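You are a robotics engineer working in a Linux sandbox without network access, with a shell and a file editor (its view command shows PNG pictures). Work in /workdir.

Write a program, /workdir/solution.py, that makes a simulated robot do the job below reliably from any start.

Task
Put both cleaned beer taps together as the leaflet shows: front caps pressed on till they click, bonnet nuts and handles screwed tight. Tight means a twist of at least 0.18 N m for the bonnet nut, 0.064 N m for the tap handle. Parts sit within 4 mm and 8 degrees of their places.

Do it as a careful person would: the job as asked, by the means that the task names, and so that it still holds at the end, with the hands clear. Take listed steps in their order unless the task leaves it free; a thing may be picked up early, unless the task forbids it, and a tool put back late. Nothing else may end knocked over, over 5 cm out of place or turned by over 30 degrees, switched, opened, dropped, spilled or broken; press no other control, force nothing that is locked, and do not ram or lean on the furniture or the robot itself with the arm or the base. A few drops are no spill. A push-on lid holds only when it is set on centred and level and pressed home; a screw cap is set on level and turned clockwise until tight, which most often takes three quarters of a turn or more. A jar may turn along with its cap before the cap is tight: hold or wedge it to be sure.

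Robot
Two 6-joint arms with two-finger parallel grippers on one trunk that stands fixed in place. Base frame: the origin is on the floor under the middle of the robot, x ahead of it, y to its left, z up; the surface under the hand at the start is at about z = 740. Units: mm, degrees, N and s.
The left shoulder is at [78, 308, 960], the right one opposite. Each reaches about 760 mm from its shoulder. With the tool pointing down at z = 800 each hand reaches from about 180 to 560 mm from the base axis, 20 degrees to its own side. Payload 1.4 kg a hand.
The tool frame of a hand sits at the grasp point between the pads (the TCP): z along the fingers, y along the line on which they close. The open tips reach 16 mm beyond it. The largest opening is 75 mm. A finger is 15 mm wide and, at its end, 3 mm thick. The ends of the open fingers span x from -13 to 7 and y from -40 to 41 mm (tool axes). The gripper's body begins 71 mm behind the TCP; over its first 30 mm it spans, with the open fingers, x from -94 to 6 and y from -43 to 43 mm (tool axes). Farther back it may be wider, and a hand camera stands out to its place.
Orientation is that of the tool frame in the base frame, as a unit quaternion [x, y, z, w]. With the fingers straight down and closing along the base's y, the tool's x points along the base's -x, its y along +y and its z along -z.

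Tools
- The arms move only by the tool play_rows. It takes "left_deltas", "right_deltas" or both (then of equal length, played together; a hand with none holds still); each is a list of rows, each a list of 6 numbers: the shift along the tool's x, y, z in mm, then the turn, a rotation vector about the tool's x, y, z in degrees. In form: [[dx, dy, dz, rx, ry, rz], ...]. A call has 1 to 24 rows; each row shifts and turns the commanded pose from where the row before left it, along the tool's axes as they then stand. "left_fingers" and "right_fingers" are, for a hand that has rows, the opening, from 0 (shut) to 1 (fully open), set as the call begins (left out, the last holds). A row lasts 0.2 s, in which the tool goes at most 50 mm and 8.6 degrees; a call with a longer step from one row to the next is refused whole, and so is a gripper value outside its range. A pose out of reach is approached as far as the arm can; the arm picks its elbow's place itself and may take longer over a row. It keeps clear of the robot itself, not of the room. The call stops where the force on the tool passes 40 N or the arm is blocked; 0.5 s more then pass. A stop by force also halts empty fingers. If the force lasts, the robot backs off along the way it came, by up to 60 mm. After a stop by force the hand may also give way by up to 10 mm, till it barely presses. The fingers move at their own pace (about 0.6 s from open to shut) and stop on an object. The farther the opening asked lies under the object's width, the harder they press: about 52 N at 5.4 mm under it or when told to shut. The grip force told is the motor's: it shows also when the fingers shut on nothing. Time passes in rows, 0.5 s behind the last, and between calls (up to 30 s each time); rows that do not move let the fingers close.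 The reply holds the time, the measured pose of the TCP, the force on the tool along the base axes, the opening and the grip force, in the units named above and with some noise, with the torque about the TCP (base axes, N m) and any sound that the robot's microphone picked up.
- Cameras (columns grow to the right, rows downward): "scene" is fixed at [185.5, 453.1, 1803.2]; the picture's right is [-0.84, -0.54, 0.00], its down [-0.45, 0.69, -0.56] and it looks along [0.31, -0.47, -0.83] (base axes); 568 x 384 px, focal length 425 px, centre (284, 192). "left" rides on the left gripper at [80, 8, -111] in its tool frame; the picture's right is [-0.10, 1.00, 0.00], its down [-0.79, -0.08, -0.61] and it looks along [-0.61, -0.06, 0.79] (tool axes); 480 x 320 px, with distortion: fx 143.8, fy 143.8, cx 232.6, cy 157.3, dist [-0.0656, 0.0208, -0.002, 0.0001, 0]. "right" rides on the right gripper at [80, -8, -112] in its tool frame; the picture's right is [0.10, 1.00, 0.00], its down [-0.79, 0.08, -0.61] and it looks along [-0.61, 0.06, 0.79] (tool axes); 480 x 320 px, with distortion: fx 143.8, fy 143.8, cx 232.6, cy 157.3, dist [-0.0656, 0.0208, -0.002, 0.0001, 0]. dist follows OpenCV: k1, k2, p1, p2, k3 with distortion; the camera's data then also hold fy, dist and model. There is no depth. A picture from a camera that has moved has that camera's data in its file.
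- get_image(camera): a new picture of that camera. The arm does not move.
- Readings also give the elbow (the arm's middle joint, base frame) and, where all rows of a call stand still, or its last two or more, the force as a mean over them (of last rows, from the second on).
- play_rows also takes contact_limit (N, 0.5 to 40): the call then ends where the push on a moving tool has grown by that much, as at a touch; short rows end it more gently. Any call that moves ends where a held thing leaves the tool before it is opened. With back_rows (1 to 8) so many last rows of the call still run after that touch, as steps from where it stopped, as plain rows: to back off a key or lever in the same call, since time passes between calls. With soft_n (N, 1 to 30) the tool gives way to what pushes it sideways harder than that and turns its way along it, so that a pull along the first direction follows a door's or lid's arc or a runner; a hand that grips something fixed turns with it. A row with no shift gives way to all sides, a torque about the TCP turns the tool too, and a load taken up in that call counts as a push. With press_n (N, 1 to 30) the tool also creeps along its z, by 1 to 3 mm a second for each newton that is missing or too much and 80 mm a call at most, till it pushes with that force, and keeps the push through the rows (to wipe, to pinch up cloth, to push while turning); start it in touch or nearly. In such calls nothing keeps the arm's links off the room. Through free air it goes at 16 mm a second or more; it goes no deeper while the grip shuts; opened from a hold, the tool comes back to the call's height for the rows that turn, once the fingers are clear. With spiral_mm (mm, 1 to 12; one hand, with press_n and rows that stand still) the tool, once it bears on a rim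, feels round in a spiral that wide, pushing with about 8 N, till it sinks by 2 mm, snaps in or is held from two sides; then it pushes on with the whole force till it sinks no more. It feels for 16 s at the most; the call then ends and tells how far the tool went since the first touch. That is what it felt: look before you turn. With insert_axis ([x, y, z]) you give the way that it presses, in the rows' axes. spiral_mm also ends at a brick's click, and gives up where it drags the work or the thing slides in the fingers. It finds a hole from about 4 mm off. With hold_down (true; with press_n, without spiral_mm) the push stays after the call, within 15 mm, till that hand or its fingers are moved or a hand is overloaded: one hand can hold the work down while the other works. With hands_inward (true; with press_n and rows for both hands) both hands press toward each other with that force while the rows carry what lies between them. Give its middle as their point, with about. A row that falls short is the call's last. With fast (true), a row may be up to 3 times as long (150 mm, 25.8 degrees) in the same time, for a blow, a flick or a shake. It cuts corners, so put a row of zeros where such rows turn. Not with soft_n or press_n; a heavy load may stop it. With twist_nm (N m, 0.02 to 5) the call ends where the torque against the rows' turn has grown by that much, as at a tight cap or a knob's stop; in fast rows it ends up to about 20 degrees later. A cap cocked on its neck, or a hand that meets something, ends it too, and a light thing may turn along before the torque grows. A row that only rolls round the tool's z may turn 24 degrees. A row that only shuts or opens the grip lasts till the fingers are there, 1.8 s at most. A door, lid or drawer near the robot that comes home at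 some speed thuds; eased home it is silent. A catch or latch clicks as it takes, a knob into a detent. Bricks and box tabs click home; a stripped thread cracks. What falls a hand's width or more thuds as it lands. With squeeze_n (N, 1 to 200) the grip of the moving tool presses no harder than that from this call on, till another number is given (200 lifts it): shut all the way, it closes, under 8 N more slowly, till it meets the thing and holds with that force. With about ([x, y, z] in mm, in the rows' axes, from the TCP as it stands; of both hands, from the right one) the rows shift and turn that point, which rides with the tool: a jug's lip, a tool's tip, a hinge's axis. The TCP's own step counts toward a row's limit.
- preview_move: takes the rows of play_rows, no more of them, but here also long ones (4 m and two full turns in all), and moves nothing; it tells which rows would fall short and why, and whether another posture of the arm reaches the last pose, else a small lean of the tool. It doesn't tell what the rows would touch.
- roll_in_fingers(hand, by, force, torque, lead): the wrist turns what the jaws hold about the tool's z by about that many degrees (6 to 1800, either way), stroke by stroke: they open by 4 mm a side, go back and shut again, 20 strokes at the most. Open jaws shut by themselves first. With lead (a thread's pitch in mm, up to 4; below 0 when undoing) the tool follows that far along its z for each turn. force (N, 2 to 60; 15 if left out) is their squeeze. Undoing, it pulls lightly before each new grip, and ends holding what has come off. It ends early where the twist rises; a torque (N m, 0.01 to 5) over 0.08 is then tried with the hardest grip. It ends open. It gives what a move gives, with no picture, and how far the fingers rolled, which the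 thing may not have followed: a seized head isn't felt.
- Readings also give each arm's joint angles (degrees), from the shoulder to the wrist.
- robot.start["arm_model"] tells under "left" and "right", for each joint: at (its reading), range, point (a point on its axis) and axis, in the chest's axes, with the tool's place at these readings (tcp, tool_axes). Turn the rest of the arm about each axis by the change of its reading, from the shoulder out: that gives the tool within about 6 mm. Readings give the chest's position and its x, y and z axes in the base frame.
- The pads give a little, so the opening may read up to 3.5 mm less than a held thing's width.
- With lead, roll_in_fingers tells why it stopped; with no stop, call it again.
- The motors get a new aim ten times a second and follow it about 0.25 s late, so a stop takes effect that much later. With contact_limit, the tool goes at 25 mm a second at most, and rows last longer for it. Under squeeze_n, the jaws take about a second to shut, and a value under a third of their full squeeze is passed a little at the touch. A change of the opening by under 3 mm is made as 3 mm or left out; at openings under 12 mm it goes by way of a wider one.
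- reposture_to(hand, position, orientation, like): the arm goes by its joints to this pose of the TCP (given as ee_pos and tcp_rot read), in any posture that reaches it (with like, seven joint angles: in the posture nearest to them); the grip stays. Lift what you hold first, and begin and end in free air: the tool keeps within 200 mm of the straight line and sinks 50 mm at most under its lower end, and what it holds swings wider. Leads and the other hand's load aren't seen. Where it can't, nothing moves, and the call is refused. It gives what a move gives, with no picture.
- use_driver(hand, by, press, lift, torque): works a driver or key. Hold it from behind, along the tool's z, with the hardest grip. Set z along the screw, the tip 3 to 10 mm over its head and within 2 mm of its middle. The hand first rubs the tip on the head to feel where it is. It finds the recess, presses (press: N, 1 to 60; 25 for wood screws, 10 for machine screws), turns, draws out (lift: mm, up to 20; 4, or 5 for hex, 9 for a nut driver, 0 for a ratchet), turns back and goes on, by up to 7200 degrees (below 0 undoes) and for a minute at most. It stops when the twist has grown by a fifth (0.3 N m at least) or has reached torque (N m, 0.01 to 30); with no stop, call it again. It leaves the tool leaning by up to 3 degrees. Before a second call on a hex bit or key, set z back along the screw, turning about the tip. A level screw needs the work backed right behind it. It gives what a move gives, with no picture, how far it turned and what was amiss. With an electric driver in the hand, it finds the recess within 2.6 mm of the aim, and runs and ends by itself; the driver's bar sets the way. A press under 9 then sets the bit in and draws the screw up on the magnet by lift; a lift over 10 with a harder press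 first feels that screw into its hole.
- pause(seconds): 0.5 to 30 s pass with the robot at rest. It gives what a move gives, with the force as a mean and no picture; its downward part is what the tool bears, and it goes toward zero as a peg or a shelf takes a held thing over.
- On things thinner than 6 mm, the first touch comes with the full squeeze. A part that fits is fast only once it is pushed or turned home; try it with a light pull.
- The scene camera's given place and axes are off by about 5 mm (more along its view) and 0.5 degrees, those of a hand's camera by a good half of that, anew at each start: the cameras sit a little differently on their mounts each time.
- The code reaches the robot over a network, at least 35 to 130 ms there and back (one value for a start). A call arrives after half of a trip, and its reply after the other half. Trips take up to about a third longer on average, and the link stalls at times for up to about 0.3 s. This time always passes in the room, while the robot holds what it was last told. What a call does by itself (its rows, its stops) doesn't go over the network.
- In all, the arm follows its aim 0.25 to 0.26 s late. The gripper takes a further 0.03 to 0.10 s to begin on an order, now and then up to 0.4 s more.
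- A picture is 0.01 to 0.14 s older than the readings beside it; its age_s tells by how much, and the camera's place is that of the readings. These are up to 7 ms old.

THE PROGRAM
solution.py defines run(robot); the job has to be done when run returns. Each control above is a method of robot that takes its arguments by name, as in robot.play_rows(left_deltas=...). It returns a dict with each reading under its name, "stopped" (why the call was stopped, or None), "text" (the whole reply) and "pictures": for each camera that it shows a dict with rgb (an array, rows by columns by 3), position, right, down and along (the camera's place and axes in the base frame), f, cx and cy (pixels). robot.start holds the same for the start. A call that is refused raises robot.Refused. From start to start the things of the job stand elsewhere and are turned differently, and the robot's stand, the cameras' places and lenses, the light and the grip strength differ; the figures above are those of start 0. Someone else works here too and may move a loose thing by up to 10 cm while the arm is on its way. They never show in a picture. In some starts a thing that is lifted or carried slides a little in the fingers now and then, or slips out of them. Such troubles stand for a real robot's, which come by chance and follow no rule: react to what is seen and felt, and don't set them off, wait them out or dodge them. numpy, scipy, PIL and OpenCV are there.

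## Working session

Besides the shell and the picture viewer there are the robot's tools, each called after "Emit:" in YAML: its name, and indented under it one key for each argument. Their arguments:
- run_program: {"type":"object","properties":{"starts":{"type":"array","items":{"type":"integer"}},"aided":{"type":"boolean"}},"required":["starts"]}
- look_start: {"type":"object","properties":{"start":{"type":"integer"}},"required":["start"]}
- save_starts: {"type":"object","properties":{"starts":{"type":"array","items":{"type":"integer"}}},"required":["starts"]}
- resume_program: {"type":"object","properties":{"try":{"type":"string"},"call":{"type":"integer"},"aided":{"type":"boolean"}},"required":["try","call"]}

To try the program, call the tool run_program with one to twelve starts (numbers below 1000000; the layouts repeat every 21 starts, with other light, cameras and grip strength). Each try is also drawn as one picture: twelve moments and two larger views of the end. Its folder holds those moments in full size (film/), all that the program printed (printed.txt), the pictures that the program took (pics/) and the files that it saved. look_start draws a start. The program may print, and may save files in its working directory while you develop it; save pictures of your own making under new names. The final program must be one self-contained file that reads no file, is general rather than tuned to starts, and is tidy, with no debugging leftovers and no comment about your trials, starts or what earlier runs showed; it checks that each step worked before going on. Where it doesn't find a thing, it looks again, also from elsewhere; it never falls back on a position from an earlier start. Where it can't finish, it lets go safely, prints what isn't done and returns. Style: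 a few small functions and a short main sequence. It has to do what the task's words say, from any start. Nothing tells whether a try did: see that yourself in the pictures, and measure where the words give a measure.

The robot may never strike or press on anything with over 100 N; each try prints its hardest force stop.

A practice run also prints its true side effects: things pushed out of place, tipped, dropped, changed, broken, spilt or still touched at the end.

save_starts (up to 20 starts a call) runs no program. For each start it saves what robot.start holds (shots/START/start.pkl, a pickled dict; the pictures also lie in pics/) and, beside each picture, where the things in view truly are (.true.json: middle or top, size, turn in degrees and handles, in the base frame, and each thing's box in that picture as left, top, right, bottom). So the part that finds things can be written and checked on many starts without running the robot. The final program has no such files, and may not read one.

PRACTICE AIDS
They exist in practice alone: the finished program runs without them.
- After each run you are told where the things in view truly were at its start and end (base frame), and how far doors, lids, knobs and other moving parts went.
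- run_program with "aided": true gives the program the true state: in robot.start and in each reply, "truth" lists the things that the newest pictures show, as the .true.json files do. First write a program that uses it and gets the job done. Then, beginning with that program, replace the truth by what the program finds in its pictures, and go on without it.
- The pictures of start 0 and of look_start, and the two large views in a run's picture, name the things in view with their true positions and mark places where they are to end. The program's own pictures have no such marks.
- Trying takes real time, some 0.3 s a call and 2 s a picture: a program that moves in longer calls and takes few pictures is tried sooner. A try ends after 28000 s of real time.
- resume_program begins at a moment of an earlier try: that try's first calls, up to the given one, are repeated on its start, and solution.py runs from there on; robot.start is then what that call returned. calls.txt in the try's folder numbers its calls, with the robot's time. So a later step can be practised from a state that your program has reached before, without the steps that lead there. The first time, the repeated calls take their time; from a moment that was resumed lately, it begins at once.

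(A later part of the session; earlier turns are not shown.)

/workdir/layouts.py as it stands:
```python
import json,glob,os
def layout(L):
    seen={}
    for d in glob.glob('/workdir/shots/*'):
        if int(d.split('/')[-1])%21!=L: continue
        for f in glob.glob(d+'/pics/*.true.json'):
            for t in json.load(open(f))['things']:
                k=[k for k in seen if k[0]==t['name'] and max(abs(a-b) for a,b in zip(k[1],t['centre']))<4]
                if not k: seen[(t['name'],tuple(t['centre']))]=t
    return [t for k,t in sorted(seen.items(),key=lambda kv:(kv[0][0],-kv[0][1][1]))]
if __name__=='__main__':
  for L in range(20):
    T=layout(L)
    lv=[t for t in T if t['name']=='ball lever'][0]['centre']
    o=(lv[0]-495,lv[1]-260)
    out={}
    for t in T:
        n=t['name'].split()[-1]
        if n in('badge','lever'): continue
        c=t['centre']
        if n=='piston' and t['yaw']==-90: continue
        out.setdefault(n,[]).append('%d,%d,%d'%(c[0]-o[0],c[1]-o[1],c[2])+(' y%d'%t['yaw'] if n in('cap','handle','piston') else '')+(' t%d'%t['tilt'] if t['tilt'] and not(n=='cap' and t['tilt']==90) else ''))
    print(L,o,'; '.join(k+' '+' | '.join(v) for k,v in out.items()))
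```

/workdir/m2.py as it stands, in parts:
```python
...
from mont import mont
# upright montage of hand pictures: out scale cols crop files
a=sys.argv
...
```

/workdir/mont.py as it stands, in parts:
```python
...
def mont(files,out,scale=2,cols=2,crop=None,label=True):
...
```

View /workdir/pics/a.png

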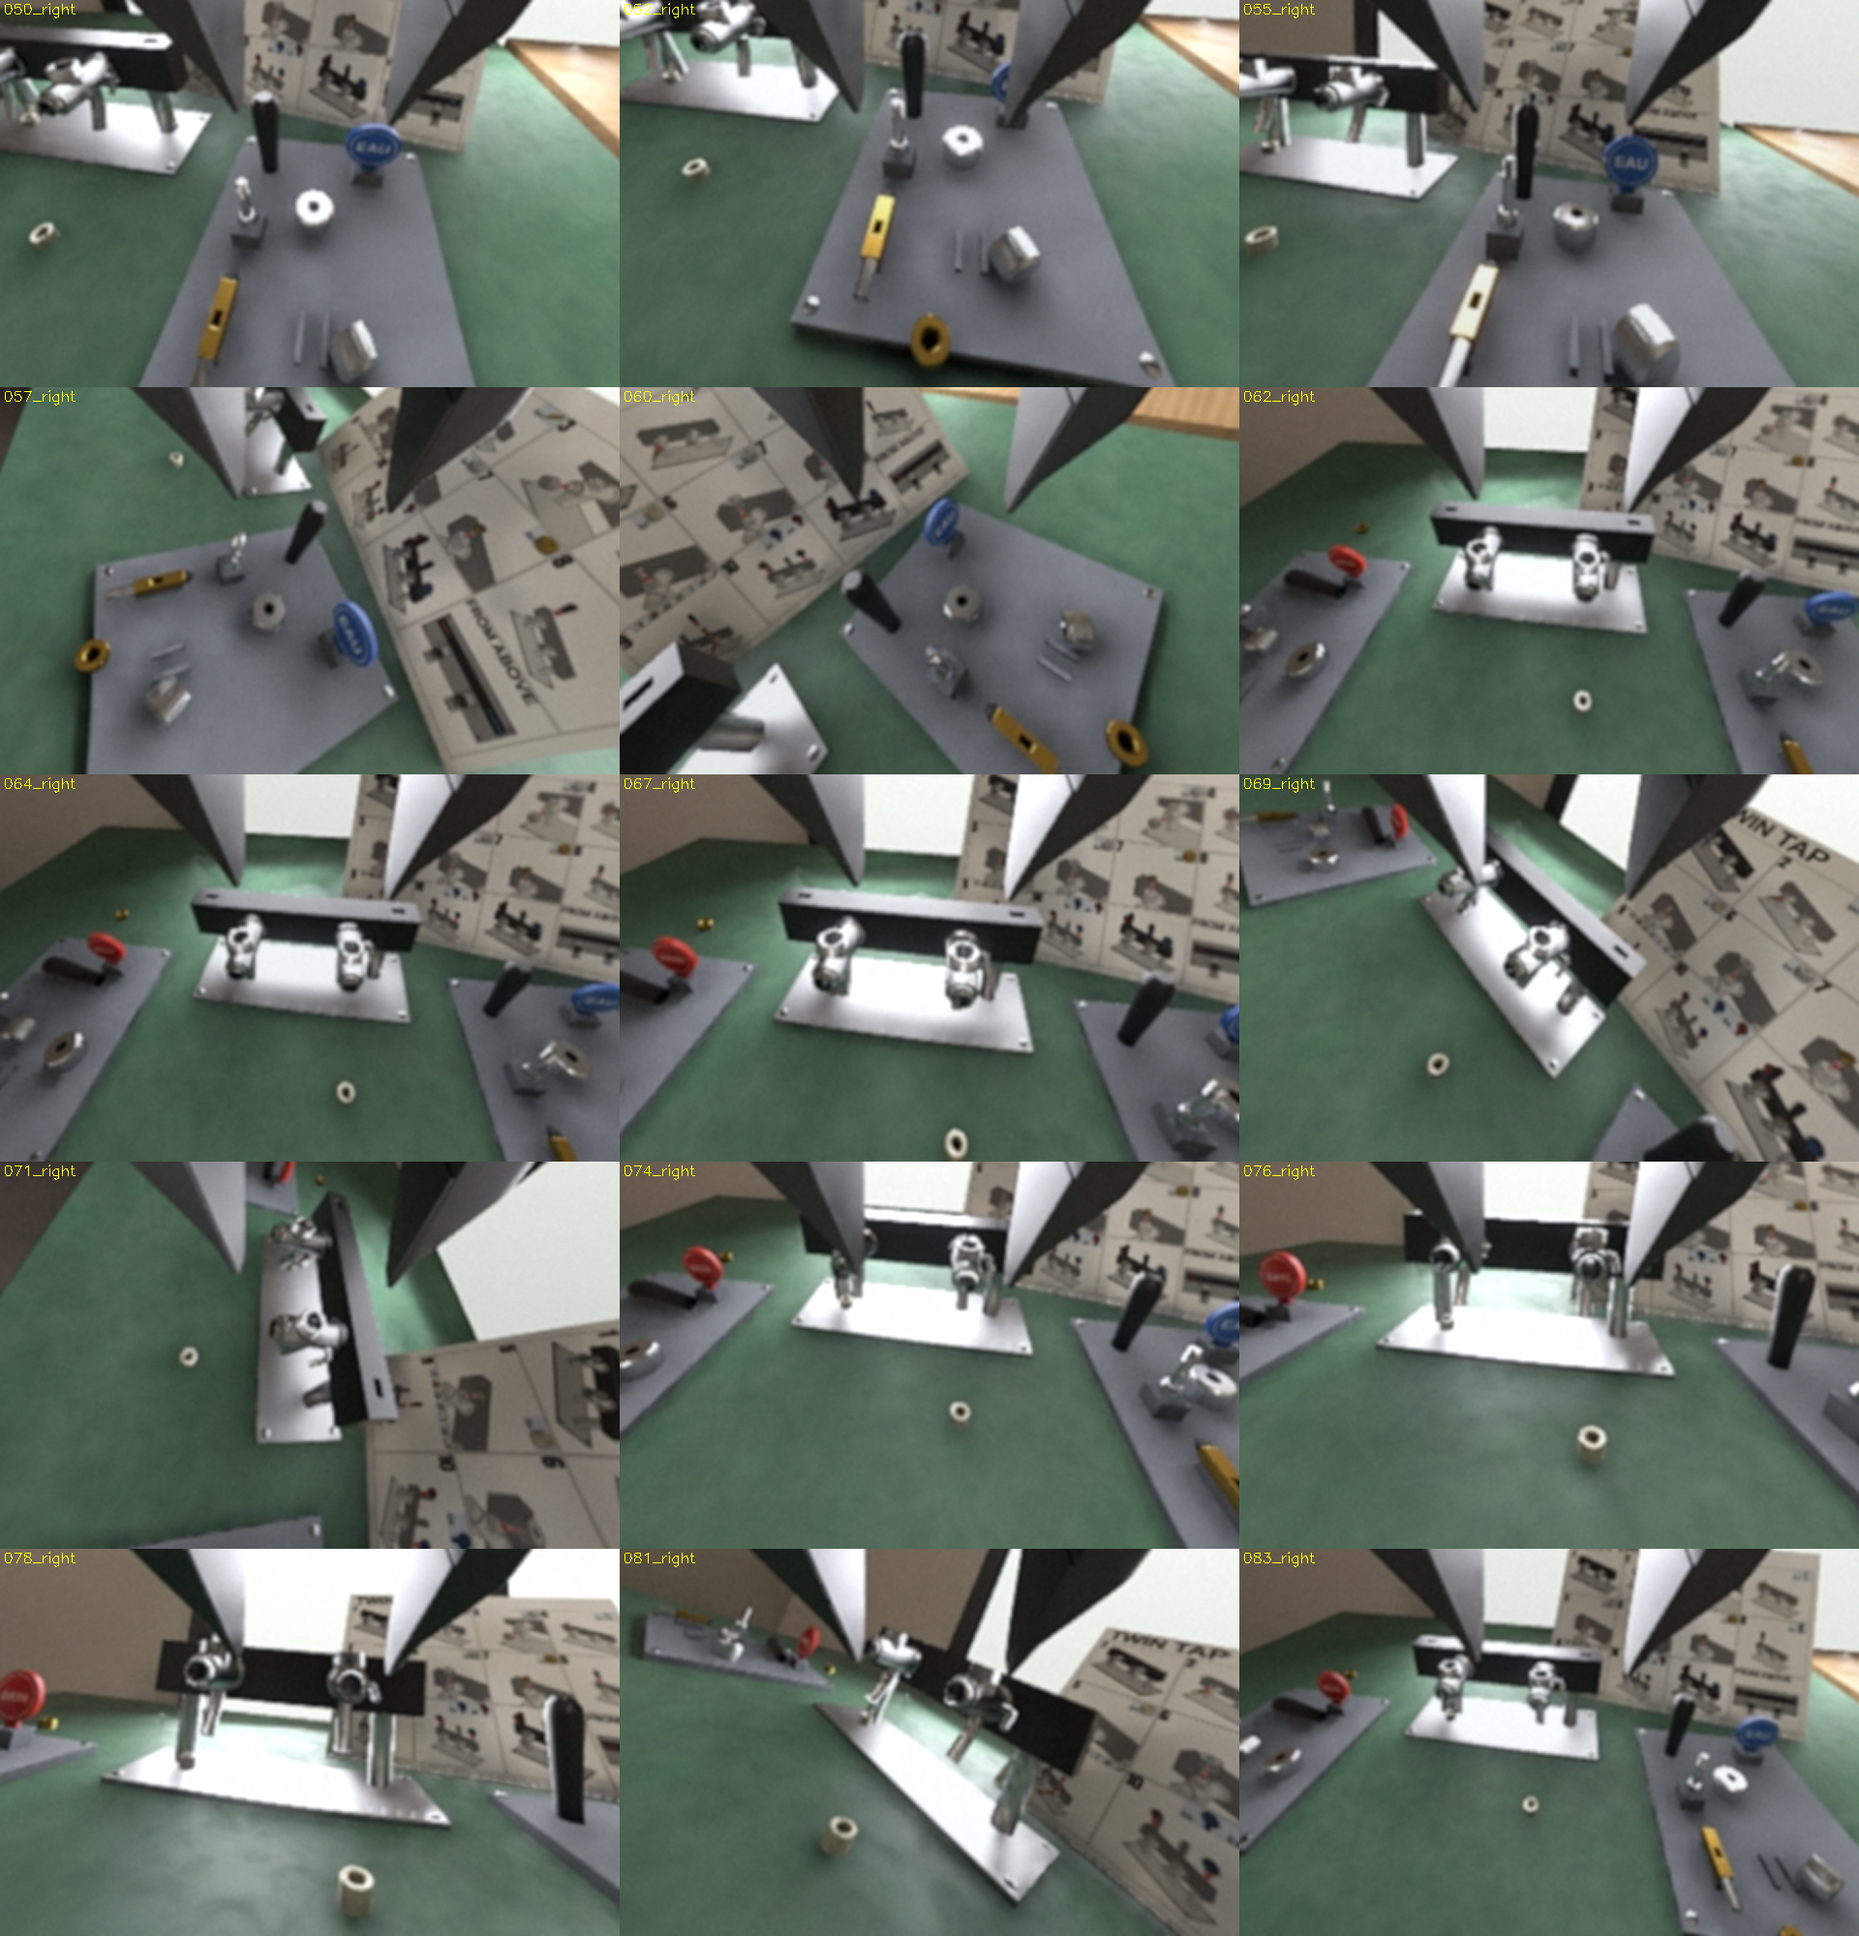

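```bash
cd /workdir; cat > geo.py <<'E'
import numpy as np, cv2, pickle, json, glob
from scipy.spatial.transform import Rotation as Rot
from layouts import layout
OFF={}
def off(s):
    L=s%21
    if L not in OFF:
        lv=[t for t in layout(L) if t['name']=='ball lever'][0]['centre']
        OFF[L]=np.array([lv[0]-495,lv[1]-260,0.])
    return OFF[L]
class Cam:
    def __init__(s,p):
        s.p=np.array(p['position'],float); R=np.array([p['right'],p['down'],p['along']],float).T
        s.R=Rot.from_matrix(R).as_matrix()
        s.f,s.cx,s.cy=p['f'],p['cx'],p['cy']; s.dist=np.array(p.get('dist',np.zeros(5)),float); s.rgb=p.get('rgb')
    def proj(s,P):
        c=(np.asarray(P,float)-s.p)@s.R
        x,y=c[...,0]/c[...,2],c[...,1]/c[...,2]
        k1,k2,p1,p2,k3=s.dist; r2=x*x+y*y; g=1+r2*(k1+r2*(k2+r2*k3))
        return np.stack([s.cx+s.f*(x*g+2*p1*x*y+p2*(r2+2*x*x)),s.cy+s.f*(y*g+p1*(r2+2*y*y)+2*p2*x*y)],-1)
def start(s): return pickle.load(open(f'/workdir/shots/{s}/start.pkl','rb'))
def ortho(cam,P):
    uv=cam.proj(P).astype(np.float32)
    return cv2.remap(cam.rgb,uv[...,0],uv[...,1],cv2.INTER_CUBIC)
E
cat > t1.py <<'E'
from geo import *
S=[s for s in list(range(20))+list(range(21,41))]
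xs=np.arange(720,340,-.5); ys=np.arange(330,-520,-.5)
X,Y=np.meshgrid(xs,ys,indexing='ij')
out=[]
for z in (748,850):
    A=[]
    for s in S:
        c=Cam(start(s)['pictures']['scene'])
        if c.p[2]<1500: continue
        A.append(ortho(c,np.stack([X,Y,X*0+z],-1)+off(s)))
    m=np.median(A,0).astype(np.uint8)[...,::-1].copy()
    for x in range(350,720,50):
        i=int((720-x)*2); cv2.line(m,(0,i),(15,i),(0,255,255)); cv2.putText(m,str(x),(15,i+4),0,.4,(0,255,255))
    for y in range(-500,330,50):
        j=int((330-y)*2); cv2.line(m,(j,0),(j,15),(0,255,255)); cv2.putText(m,str(y),(j-10,27),0,.4,(0,255,255))
    out.append(m)
cv2.imwrite('pics/a.png',np.vstack(out))
E
python3 t1.py
```

```text
(no output)
```

View /workdir/pics/a.png

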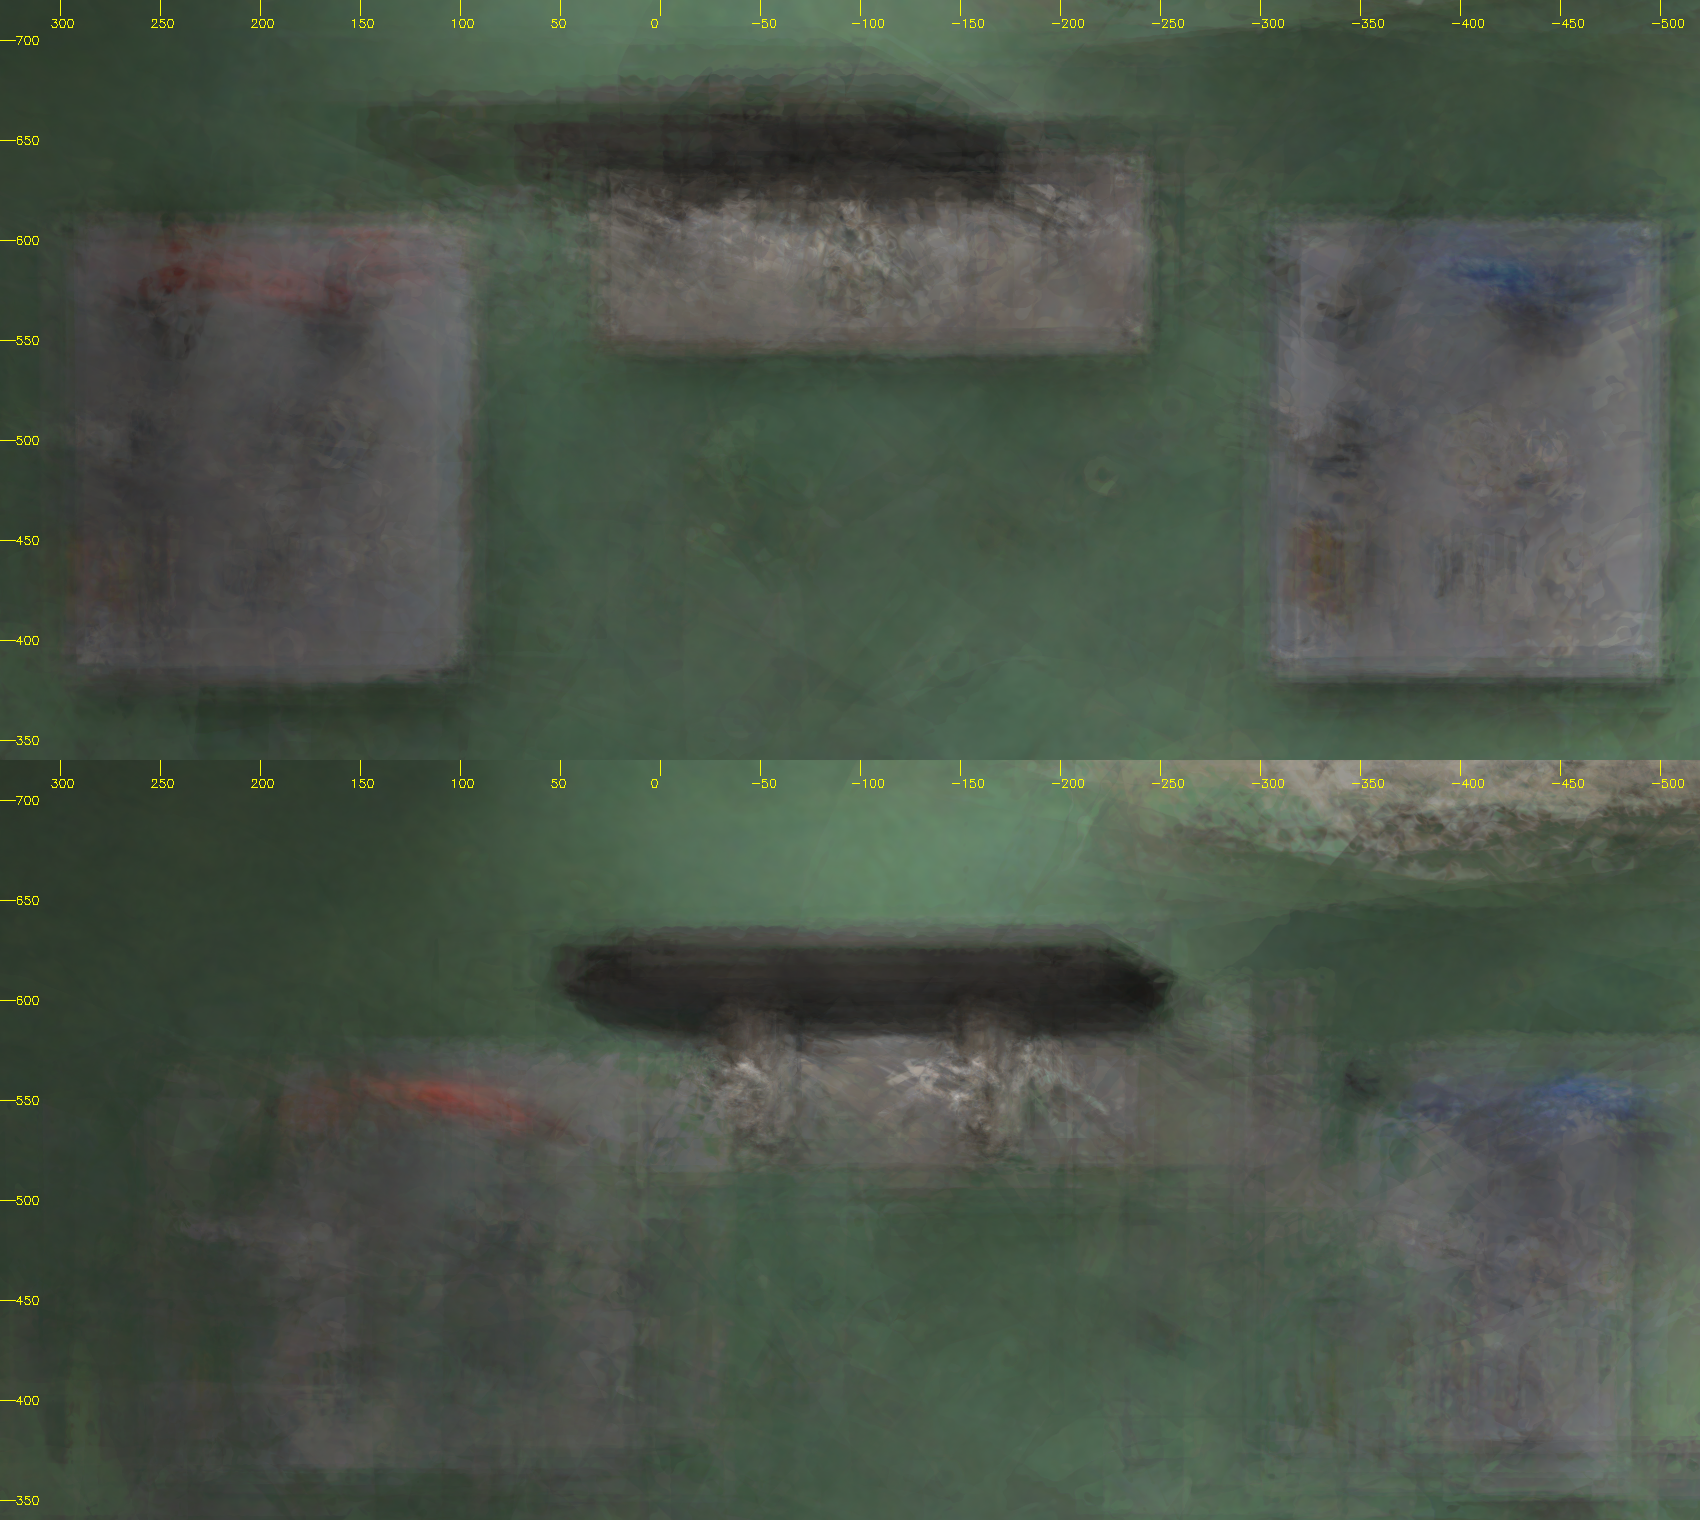

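```bash
cd /workdir; cat > fit0.py <<'E'
from geo import *
from scipy.optimize import least_squares
from scipy.ndimage import map_coordinates
import itertools
# boxes: (x0,x1,y0,y1,z0,z1) in layout-0 frame
def boxes(g):
    return [np.array(b) for b in [
      (g['tx0'],g['tx1'],g['ty0'],g['ty1'],740,750),
      (g['tx0'],g['tx1'],g['ty0']-600,g['ty1']-600,740,750),
      (g['px0'],g['px1'],g['fy']-g['pw'],g['fy']+g['pw'],740,746),
      (g['bx0'],g['bx1'],g['fy']-g['bw'],g['fy']+g['bw'],g['bz0'],g['bz1'])]]
G=dict(tx0=385,tx1=605,ty0=100,ty1=290,px0=545,px1=645,fy=-105,pw=135,bx0=597,bx1=627,bw=135,bz0=805,bz1=855)
def box_edges(b):
    E=[]
    for ax in range(3):
        u,v=[a for a in range(3) if a!=ax]
        for i,j in itertools.product((0,1),(0,1)):
            A=np.zeros(3);A[u]=b[2*u+i];A[v]=b[2*v+j];B=A.copy();A[ax]=b[2*ax];B[ax]=b[2*ax+1]
            n1=np.zeros(3);n1[u]=2*i-1;n2=np.zeros(3);n2[v]=2*j-1
            E.append((A,B,n1,n2))
    return E
def draw(cam,g,o,sc=3,extra=[]):
    im=cv2.resize(cam.rgb[...,::-1],None,fx=sc,fy=sc,interpolation=cv2.INTER_CUBIC)
    L=[]
    for b in boxes(g):
        for A,B,n1,n2 in box_edges(b):
            A=A+o;B=B+o
            if (cam.p-A)@n1>0 or (cam.p-A)@n2>0: L.append(A+(B-A)*np.linspace(0,1,40)[:,None])
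    for P in L+[e+o for e in extra]:
        c=(P-cam.p)@cam.R; ok=(c[:,2]>0)&(np.hypot(c[:,0],c[:,1])<2.3*c[:,2])
        for u in (cam.proj(P[ok])+.5)*sc-.5: cv2.circle(im,tuple(int(round(a*8)) for a in u),4,(0,0,255),-1,cv2.LINE_AA,3)
    return im
if __name__=='__main__':
    from mont import mont
    D=pickle.load(open('runs/005_start3/log.pkl','rb'))
    ims=[draw(Cam(D['log'][i]['pic']),G,D['o'],2)[:440] for i in (3,9,20,25,26,31)]
    mont(ims,'pics/a.png',1,2)
E
python3 fit0.py
```

```text
(no output)
```

View /workdir/pics/a.png

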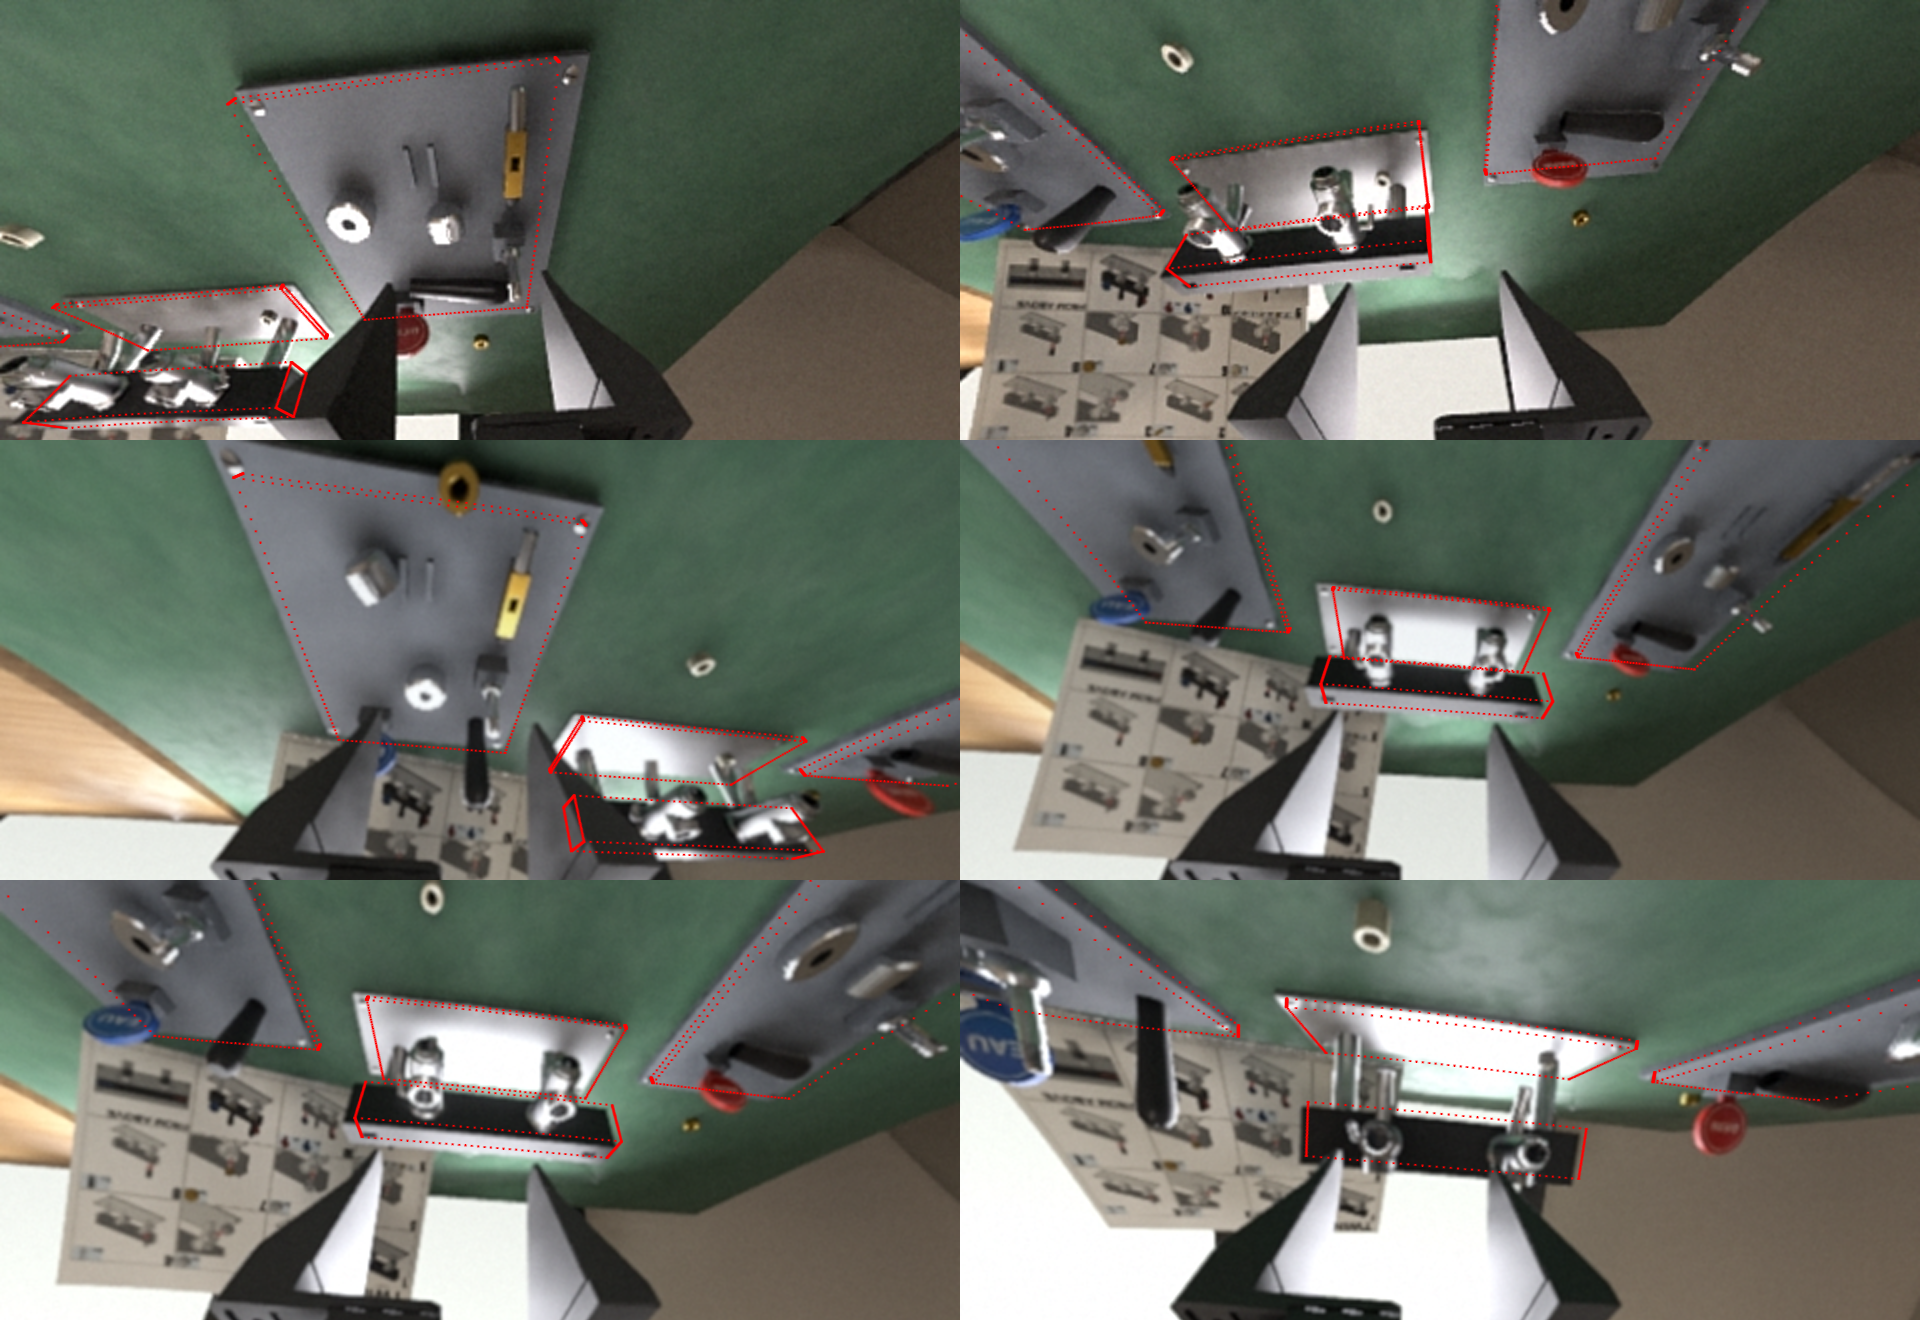

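```bash
cd /workdir; cat > fit1.py <<'E'
from fit0 import *
from scipy.sparse import lil_matrix
import copy
def chans(rgb):
    f=rgb.astype(np.float32)
    s=f.sum(2)+30
    green=(2*f[...,1]-f[...,0]-f[...,2])/s
    return f,green
def hit_box(o,P,b):
    d=P-o
    with np.errstate(all='ignore'):
        t0=(b[0::2]-o)/d;t1=(b[1::2]-o)/d
    lo=np.minimum(t0,t1).max(1);hi=np.maximum(t0,t1).min(1)
    return (lo<hi)&(lo<.995)&(hi>0)
OCC=[np.array(b,float) for b in [(515,597,-66,-24,775,858),(515,597,-186,-144,775,858),(598,626,-28,2,746,805),(598,626,-212,-182,746,805),(562,572,133,187,750,825),(562,572,-467,-413,750,825)]]
def samples(cam,g,o,hand):
    B=boxes(g);S=[]
    for bi,b in enumerate(B):
        for ei,(A,Bb,n1,n2) in enumerate(box_edges(b)):
            v1=(cam.p-o-A)@n1>0;v2=(cam.p-o-A)@n2>0
            if not(v1 or v2): continue
            sil=v1!=v2
            if not sil and bi<3: continue
            L=np.linalg.norm(Bb-A)
            if L<15: continue
            t=np.linspace(4/L,1-4/L,int(L/5))
            P=A+(Bb-A)*t[:,None]
            c=(P+o-cam.p)@cam.R
            ok=(c[:,2]>20)&(np.hypot(c[:,0],c[:,1])<2.2*c[:,2])
            for bj,bb in enumerate(B):
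                if bj!=bi: ok&=~hit_box(cam.p-o,P,bb+np.array([-3,3]*3))
            for bb in OCC: ok&=~hit_box(cam.p-o,P,bb)
            if not ok.any(): continue
            P=P[ok];t=t[ok]
            u=cam.proj(P+o);d=cam.proj(P+o+(Bb-A)/L)-u;d/=np.linalg.norm(d,axis=1)[:,None]
            n=np.stack([d[:,1],-d[:,0]],1)
            n*=np.sign(((cam.proj(P+o+(n1+n2)*.5)-u)*n).sum(1))[:,None]
            H,W=cam.rgb.shape[:2]
            ok=(u[:,0]>4)&(u[:,0]<W-5)&(u[:,1]>4)&(u[:,1]<H-5)
            if hand: ok&=~((u[:,1]>135)&(u[:,0]>115)&(u[:,0]<360)&((u[:,1]>200)|(u[:,0]<205)|(u[:,0]>262)))
            for i in np.where(ok)[0]: S.append((bi,ei,t[i],sil,*u[i],*n[i]))
    return np.array(S).reshape(-1,8)
def measure(cam,S,rng,fine):
    f,green=chans(cam.rgb)
    u=S[:,4:6];n=S[:,6:8];tg=n[:,::-1]*[1,-1]
    s=np.arange(-rng-2,rng+2.01,.5)
    X=u[:,None,None]+s[None,:,None,None]*n[:,None,None]+np.array([-1,0,1])[None,None,:,None]*tg[:,None,None]
    X=X.reshape(len(u),-1,2).astype(np.float32)
    pr=lambda im:cv2.remap(im,X[...,0],X[...,1],cv2.INTER_CUBIC,borderMode=cv2.BORDER_REPLICATE).reshape(len(u),len(s),3,-1).mean(2)
    from scipy.ndimage import gaussian_filter1d as gf
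    sg=1.2 if fine else 2.5
    C=pr(f);dC=gf(C,sg,axis=1,order=1)*2
    dg=gf(pr(green)[...,0],sg,axis=1,order=1)*2
    mag=np.linalg.norm(dC,axis=2)/1.7
    if fine:
        ch=2*dC[...,1]-dC[...,0]-dC[...,2]
        R=np.where(S[:,:1]<2,ch/6,np.where(S[:,:1]==2,mag/10,mag/6))
    else:
        R=np.where(S[:,:1]<3,dg/.03,np.where(S[:,3:4]>0,dC.mean(2)/(C.mean(2)+20)/.1,0))
    R=R[:,3:-3];s=s[3:-3]
    k=np.argmax(R*np.exp(-(s/rng/1.5)**2),1).clip(1,len(s)-2);i=np.arange(len(k))
    a,b,c=R[i,k-1],R[i,k],R[i,k+1]
    ok=(b>=a)&(b>=c)&(b>.3)
    d=s[k]+.25*(a-c)/np.minimum(a-2*b+c,-1e-9)*ok
    return u+n*d[:,None],np.clip(b,0,1)*ok
def pts(S,g):
    E=np.array([[np.r_[e[0],e[1]] for e in box_edges(b)] for b in boxes(g)])
    e=E[S[:,0].astype(int),S[:,1].astype(int)]
    return e[:,:3]+(e[:,3:]-e[:,:3])*S[:,2:3]
def moved(c0,x):
    c=copy.copy(c0);c.p=c0.p+x[:3];c.R=Rot.from_rotvec(np.radians(x[3:])).as_matrix()@c0.R;return c
def fit(c0,g,o,hand,x=None,sched=((16,0),(12,0),(8,0),(5,0),(3,0),(2,1),(1.5,1))):
    x=np.zeros(6) if x is None else x
    pri=np.array([10,10,10,3,3,3]) if hand else np.array([6,6,6,.5,.5,.5])
    for rng,fine in sched:
        c=moved(c0,x);S=samples(c,g,o,hand)
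        if len(S)<10: return x,None
        m,w=measure(c,S,rng,fine);P=pts(S,g)+o
        res=lambda x:np.r_[((moved(c0,x).proj(P)-m)*S[:,6:]).sum(1)*w,x/pri*max(.5,rng/4)]
        x=least_squares(res,x,loss='cauchy',f_scale=rng/5,max_nfev=8).x
    r=res(x)[:-6]
    return x,(S,m,w,r)
if __name__=='__main__':
    V=[]
    for s in list(range(20))+list(range(21,41)):
        V.append([Cam(start(s)['pictures']['scene']),off(s),False,None])
    for s in (3,17):
        D=pickle.load(open(f'runs/005_start{s}/log.pkl','rb'))
        V+=[[Cam(l['pic']),D['o'],True,None] for l in D['log']]
    keys=list(G);g=dict(G)
    for it in range(5):
        M=[]
        for v in V:
            v[3],d=fit(v[0],g,v[1],v[2],v[3],*([((4,0),(2.5,1),(1.5,1))] if it>1 else []))
            M.append(d)
        # Schur step on geometry
        for sel,name in ((False,'scene'),(True,'hand'),(None,'all')):
          Hs=np.zeros((len(keys),)*2);bs=np.zeros(len(keys))
          for v,d in zip(V,M):
            if d is None or (sel is not None and v[2]!=sel): continue
            S,m,w,r=d
            if np.mean((abs(r)<.5)&(w>0))<.5: continue
            f=lambda x,g:((moved(v[0],x).proj(pts(S,g)+v[1])-m)*S[:,6:]).sum(1)
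            r0=f(v[3],g);W=w/np.sqrt(1+(r0/(.4 if it>1 else 1))**2)
            Jx=np.array([(f(v[3]+.01*e,g)-r0)/.01 for e in np.eye(6)]).T*W[:,None]
            Jg=np.array([(f(v[3],{**g,k:g[k]+.01})-r0)/.01 for k in keys]).T*W[:,None]
            pri=np.array([10,10,10,3,3,3]) if v[2] else np.array([6,6,6,.5,.5,.5])
            Jx=np.vstack([Jx,np.diag(.3/pri)]);Jg=np.vstack([Jg,np.zeros((6,len(keys)))]);rr=np.r_[r0*W,.3*v[3]/pri]
            Pm=np.linalg.solve(Jx.T@Jx,Jx.T@np.c_[Jg,rr]);A=np.c_[Jg,rr]-Jx@Pm
            Hs+=A[:,:-1].T@A[:,:-1];bs+=A[:,:-1].T@A[:,-1]
          dg=-np.linalg.solve(Hs+1e-3*np.eye(len(keys)),bs)
          print(it,name,{k:round(float(g[k]+d),1) for k,d in zip(keys,dg)})
        g={k:g[k]+d for k,d in zip(keys,dg)}
    pickle.dump((g,V),open('fit1.pkl','wb'))
    for v,d in list(zip(V,M))[40::3]:
        print(v[3].round(1),None if d is None else (len(d[0]),round(np.mean((abs(d[3])<.5)&(d[2]>0)),2),round(np.median(abs(d[3][d[2]>0])),2)))
E
time python3 fit1.py
```

```text
0 scene {'tx0': 373.6, 'tx1': 599.4, 'ty0': 97.8, 'ty1': 293.0, 'px0': 538.0, 'px1': 635.4, 'fy': -104.4, 'pw': 136.7, 'bx0': 588.1, 'bx1': 617.4, 'bw': 134.7, 'bz0': 809.4, 'bz1': 861.8}
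0 hand {'tx0': 384.5, 'tx1': 606.7, 'ty0': 102.0, 'ty1': 294.8, 'px0': 546.6, 'px1': 642.4, 'fy': -102.3, 'pw': 136.0, 'bx0': 599.3, 'bx1': 628.9, 'bw': 134.9, 'bz0': 803.2, 'bz1': 855.4}
0 all {'tx0': 374.9, 'tx1': 599.8, 'ty0': 98.9, 'ty1': 293.7, 'px0': 538.7, 'px1': 635.8, 'fy': -103.7, 'pw': 136.5, 'bx0': 589.0, 'bx1': 618.4, 'bw': 134.6, 'bz0': 808.4, 'bz1': 860.5}
1 scene {'tx0': 373.9, 'tx1': 602.2, 'ty0': 99.8, 'ty1': 297.5, 'px0': 540.3, 'px1': 637.5, 'fy': -101.0, 'pw': 137.0, 'bx0': 589.0, 'bx1': 618.1, 'bw': 134.6, 'bz0': 811.7, 'bz1': 864.7}
1 hand {'tx0': 380.1, 'tx1': 606.7, 'ty0': 101.5, 'ty1': 298.4, 'px0': 545.8, 'px1': 642.2, 'fy': -100.3, 'pw': 137.3, 'bx0': 596.7, 'bx1': 626.2, 'bw': 133.8, 'bz0': 808.6, 'bz1': 861.6}
1 all {'tx0': 374.4, 'tx1': 602.2, 'ty0': 100.4, 'ty1': 297.8, 'px0': 540.5, 'px1': 637.4, 'fy': -100.7, 'pw': 137.0, 'bx0': 589.4, 'bx1': 618.6, 'bw': 134.4, 'bz0': 811.0, 'bz1': 863.9}
2 scene {'tx0': 375.3, 'tx1': 604.2, 'ty0': 100.3, 'ty1': 298.7, 'px0': 542.3, 'px1': 639.4, 'fy': -100.1, 'pw': 136.9, 'bx0': 590.5, 'bx1': 619.5, 'bw': 134.5, 'bz0': 812.4, 'bz1': 865.4}
2 hand {'tx0': 380.9, 'tx1': 609.1, 'ty0': 100.5, 'ty1': 298.7, 'px0': 547.9, 'px1': 644.1, 'fy': -100.4, 'pw': 137.7, 'bx0': 596.4, 'bx1': 625.6, 'bw': 134.6, 'bz0': 811.9, 'bz1': 864.8}
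2 all {'tx0': 376.5, 'tx1': 605.2, 'ty0': 100.5, 'ty1': 298.8, 'px0': 543.5, 'px1': 640.3, 'fy': -100.1, 'pw': 137.2, 'bx0': 591.7, 'bx1': 620.8, 'bw': 134.5, 'bz0': 812.2, 'bz1': 865.2}
3 scene {'tx0': 376.9, 'tx1': 606.2, 'ty0': 100.5, 'ty1': 299.2, 'px0': 544.3, 'px1': 641.3, 'fy': -99.9, 'pw': 137.0, 'bx0': 592.1, 'bx1': 621.2, 'bw': 134.6, 'bz0': 813.0, 'bz1': 866.1}
3 hand {'tx0': 380.8, 'tx1': 609.6, 'ty0': 99.8, 'ty1': 298.4, 'px0': 548.3, 'px1': 644.4, 'fy': -100.9, 'pw': 137.9, 'bx0': 596.4, 'bx1': 625.8, 'bw': 134.7, 'bz0': 812.4, 'bz1': 865.5}
3 all {'tx0': 377.7, 'tx1': 606.8, 'ty0': 100.3, 'ty1': 298.9, 'px0': 545.1, 'px1': 641.7, 'fy': -100.2, 'pw': 137.4, 'bx0': 593.0, 'bx1': 622.1, 'bw': 134.5, 'bz0': 812.8, 'bz1': 865.9}
4 scene {'tx0': 377.5, 'tx1': 606.9, 'ty0': 100.4, 'ty1': 299.3, 'px0': 545.1, 'px1': 641.9, 'fy': -100.0, 'pw': 137.2, 'bx0': 592.7, 'bx1': 621.8, 'bw': 134.6, 'bz0': 813.4, 'bz1': 866.5}
4 hand {'tx0': 381.4, 'tx1': 610.5, 'ty0': 99.6, 'ty1': 298.5, 'px0': 549.4, 'px1': 645.3, 'fy': -100.9, 'pw': 137.9, 'bx0': 597.1, 'bx1': 626.4, 'bw': 134.6, 'bz0': 812.9, 'bz1': 866.0}
4 all {'tx0': 378.4, 'tx1': 607.7, 'ty0': 100.1, 'ty1': 299.0, 'px0': 546.2, 'px1': 642.6, 'fy': -100.3, 'pw': 137.5, 'bx0': 593.7, 'bx1': 622.8, 'bw': 134.6, 'bz0': 813.2, 'bz1': 866.3}
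[ 1.3 -0.7 -0.4 -1.1  0.7  1.2] (277, np.float64(0.69), np.float64(0.14))
[ 0.1 -1.2 -0.7 -1.5  0.9  0.3] (254, np.float64(0.61), np.float64(0.13))
[-0.3 -2.9 -3.1 -1.   1.6  1.1] (207, np.float64(0.62), np.float64(0.11))
[ 0.   1.7 -0.8 -0.5  1.4  0.8] (311, np.float64(0.55), np.float64(0.18))
[-3.4  3.3 -1.6 -0.4  1.   0.7] (320, np.float64(0.48), np.float64(0.2))
[-6.3 -0.5 -2.2 -0.5  1.8  0.2] (311, np.float64(0.53), np.float64(0.23))
[-3.  -1.8 -9.2  1.5 -2.2  1.8] (259, np.float64(0.66), np.float64(0.11))
[-6.8 -0.3 -0.5 -0.1 -1.9  1.8] (253, np.float64(0.52), np.float64(0.19))
[-1.4  4.  -1.8  1.4 -0.4  1.9] (415, np.float64(0.61), np.float64(0.13))
[ 5.4  6.3 -3.7  0.6  0.8  1.9] (264, np.float64(0.57), np.float64(0.11))
[-5.5  0.9  0.1  0.5 -0.4  2. ] (322, np.float64(0.44), np.float64(0.2))
[-3.8  3.5 -1.   1.  -0.5  1.8] (451, np.float64(0.57), np.float64(0.14))
[-4.3 -0.9  1.1 -0.6 -1.1  0.4] (317, np.float64(0.58), np.float64(0.15))
[-6.9 -2.   2.   0.  -2.   0.4] (141, np.float64(0.62), np.float64(0.13))
[-7.  -3.4 -0.5 -0.6 -1.4  0.4] (345, np.float64(0.64), np.float64(0.15))
[-12.1  -2.7  -2.   -0.7  -1.5   0.8] (293, np.float64(0.77), np.float64(0.1))
[-20.9  -4.2 -11.2  -0.9  -3.3   0.7] (328, np.float64(0.49), np.float64(0.15))
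[-8.6 -3.7 -9.9  0.1 -4.3 -0.5] (289, np.float64(0.63), np.float64(0.14))
[-7.2 -3.1 -4.  -0.2 -4.1 -0.4] (244, np.float64(0.52), np.float64(0.15))
[ -2.2 -26.6   8.5   3.1  -3.4  -0.5] (250, np.float64(0.41), np.float64(0.17))
[-8.5  6.6 -3.3  2.5 -3.6 -0.3] (408, np.float64(0.66), np.float64(0.15))
[-4.  10.4 -0.   2.5 -2.7 -0.4] (422, np.float64(0.56), np.float64(0.27))
[-21.9  16.1   2.3   1.5  -4.8  -1.4] (369, np.float64(0.53), np.float64(0.27))
real	0m56.611s
user	0m56.360s
sys	0m0.601s
```

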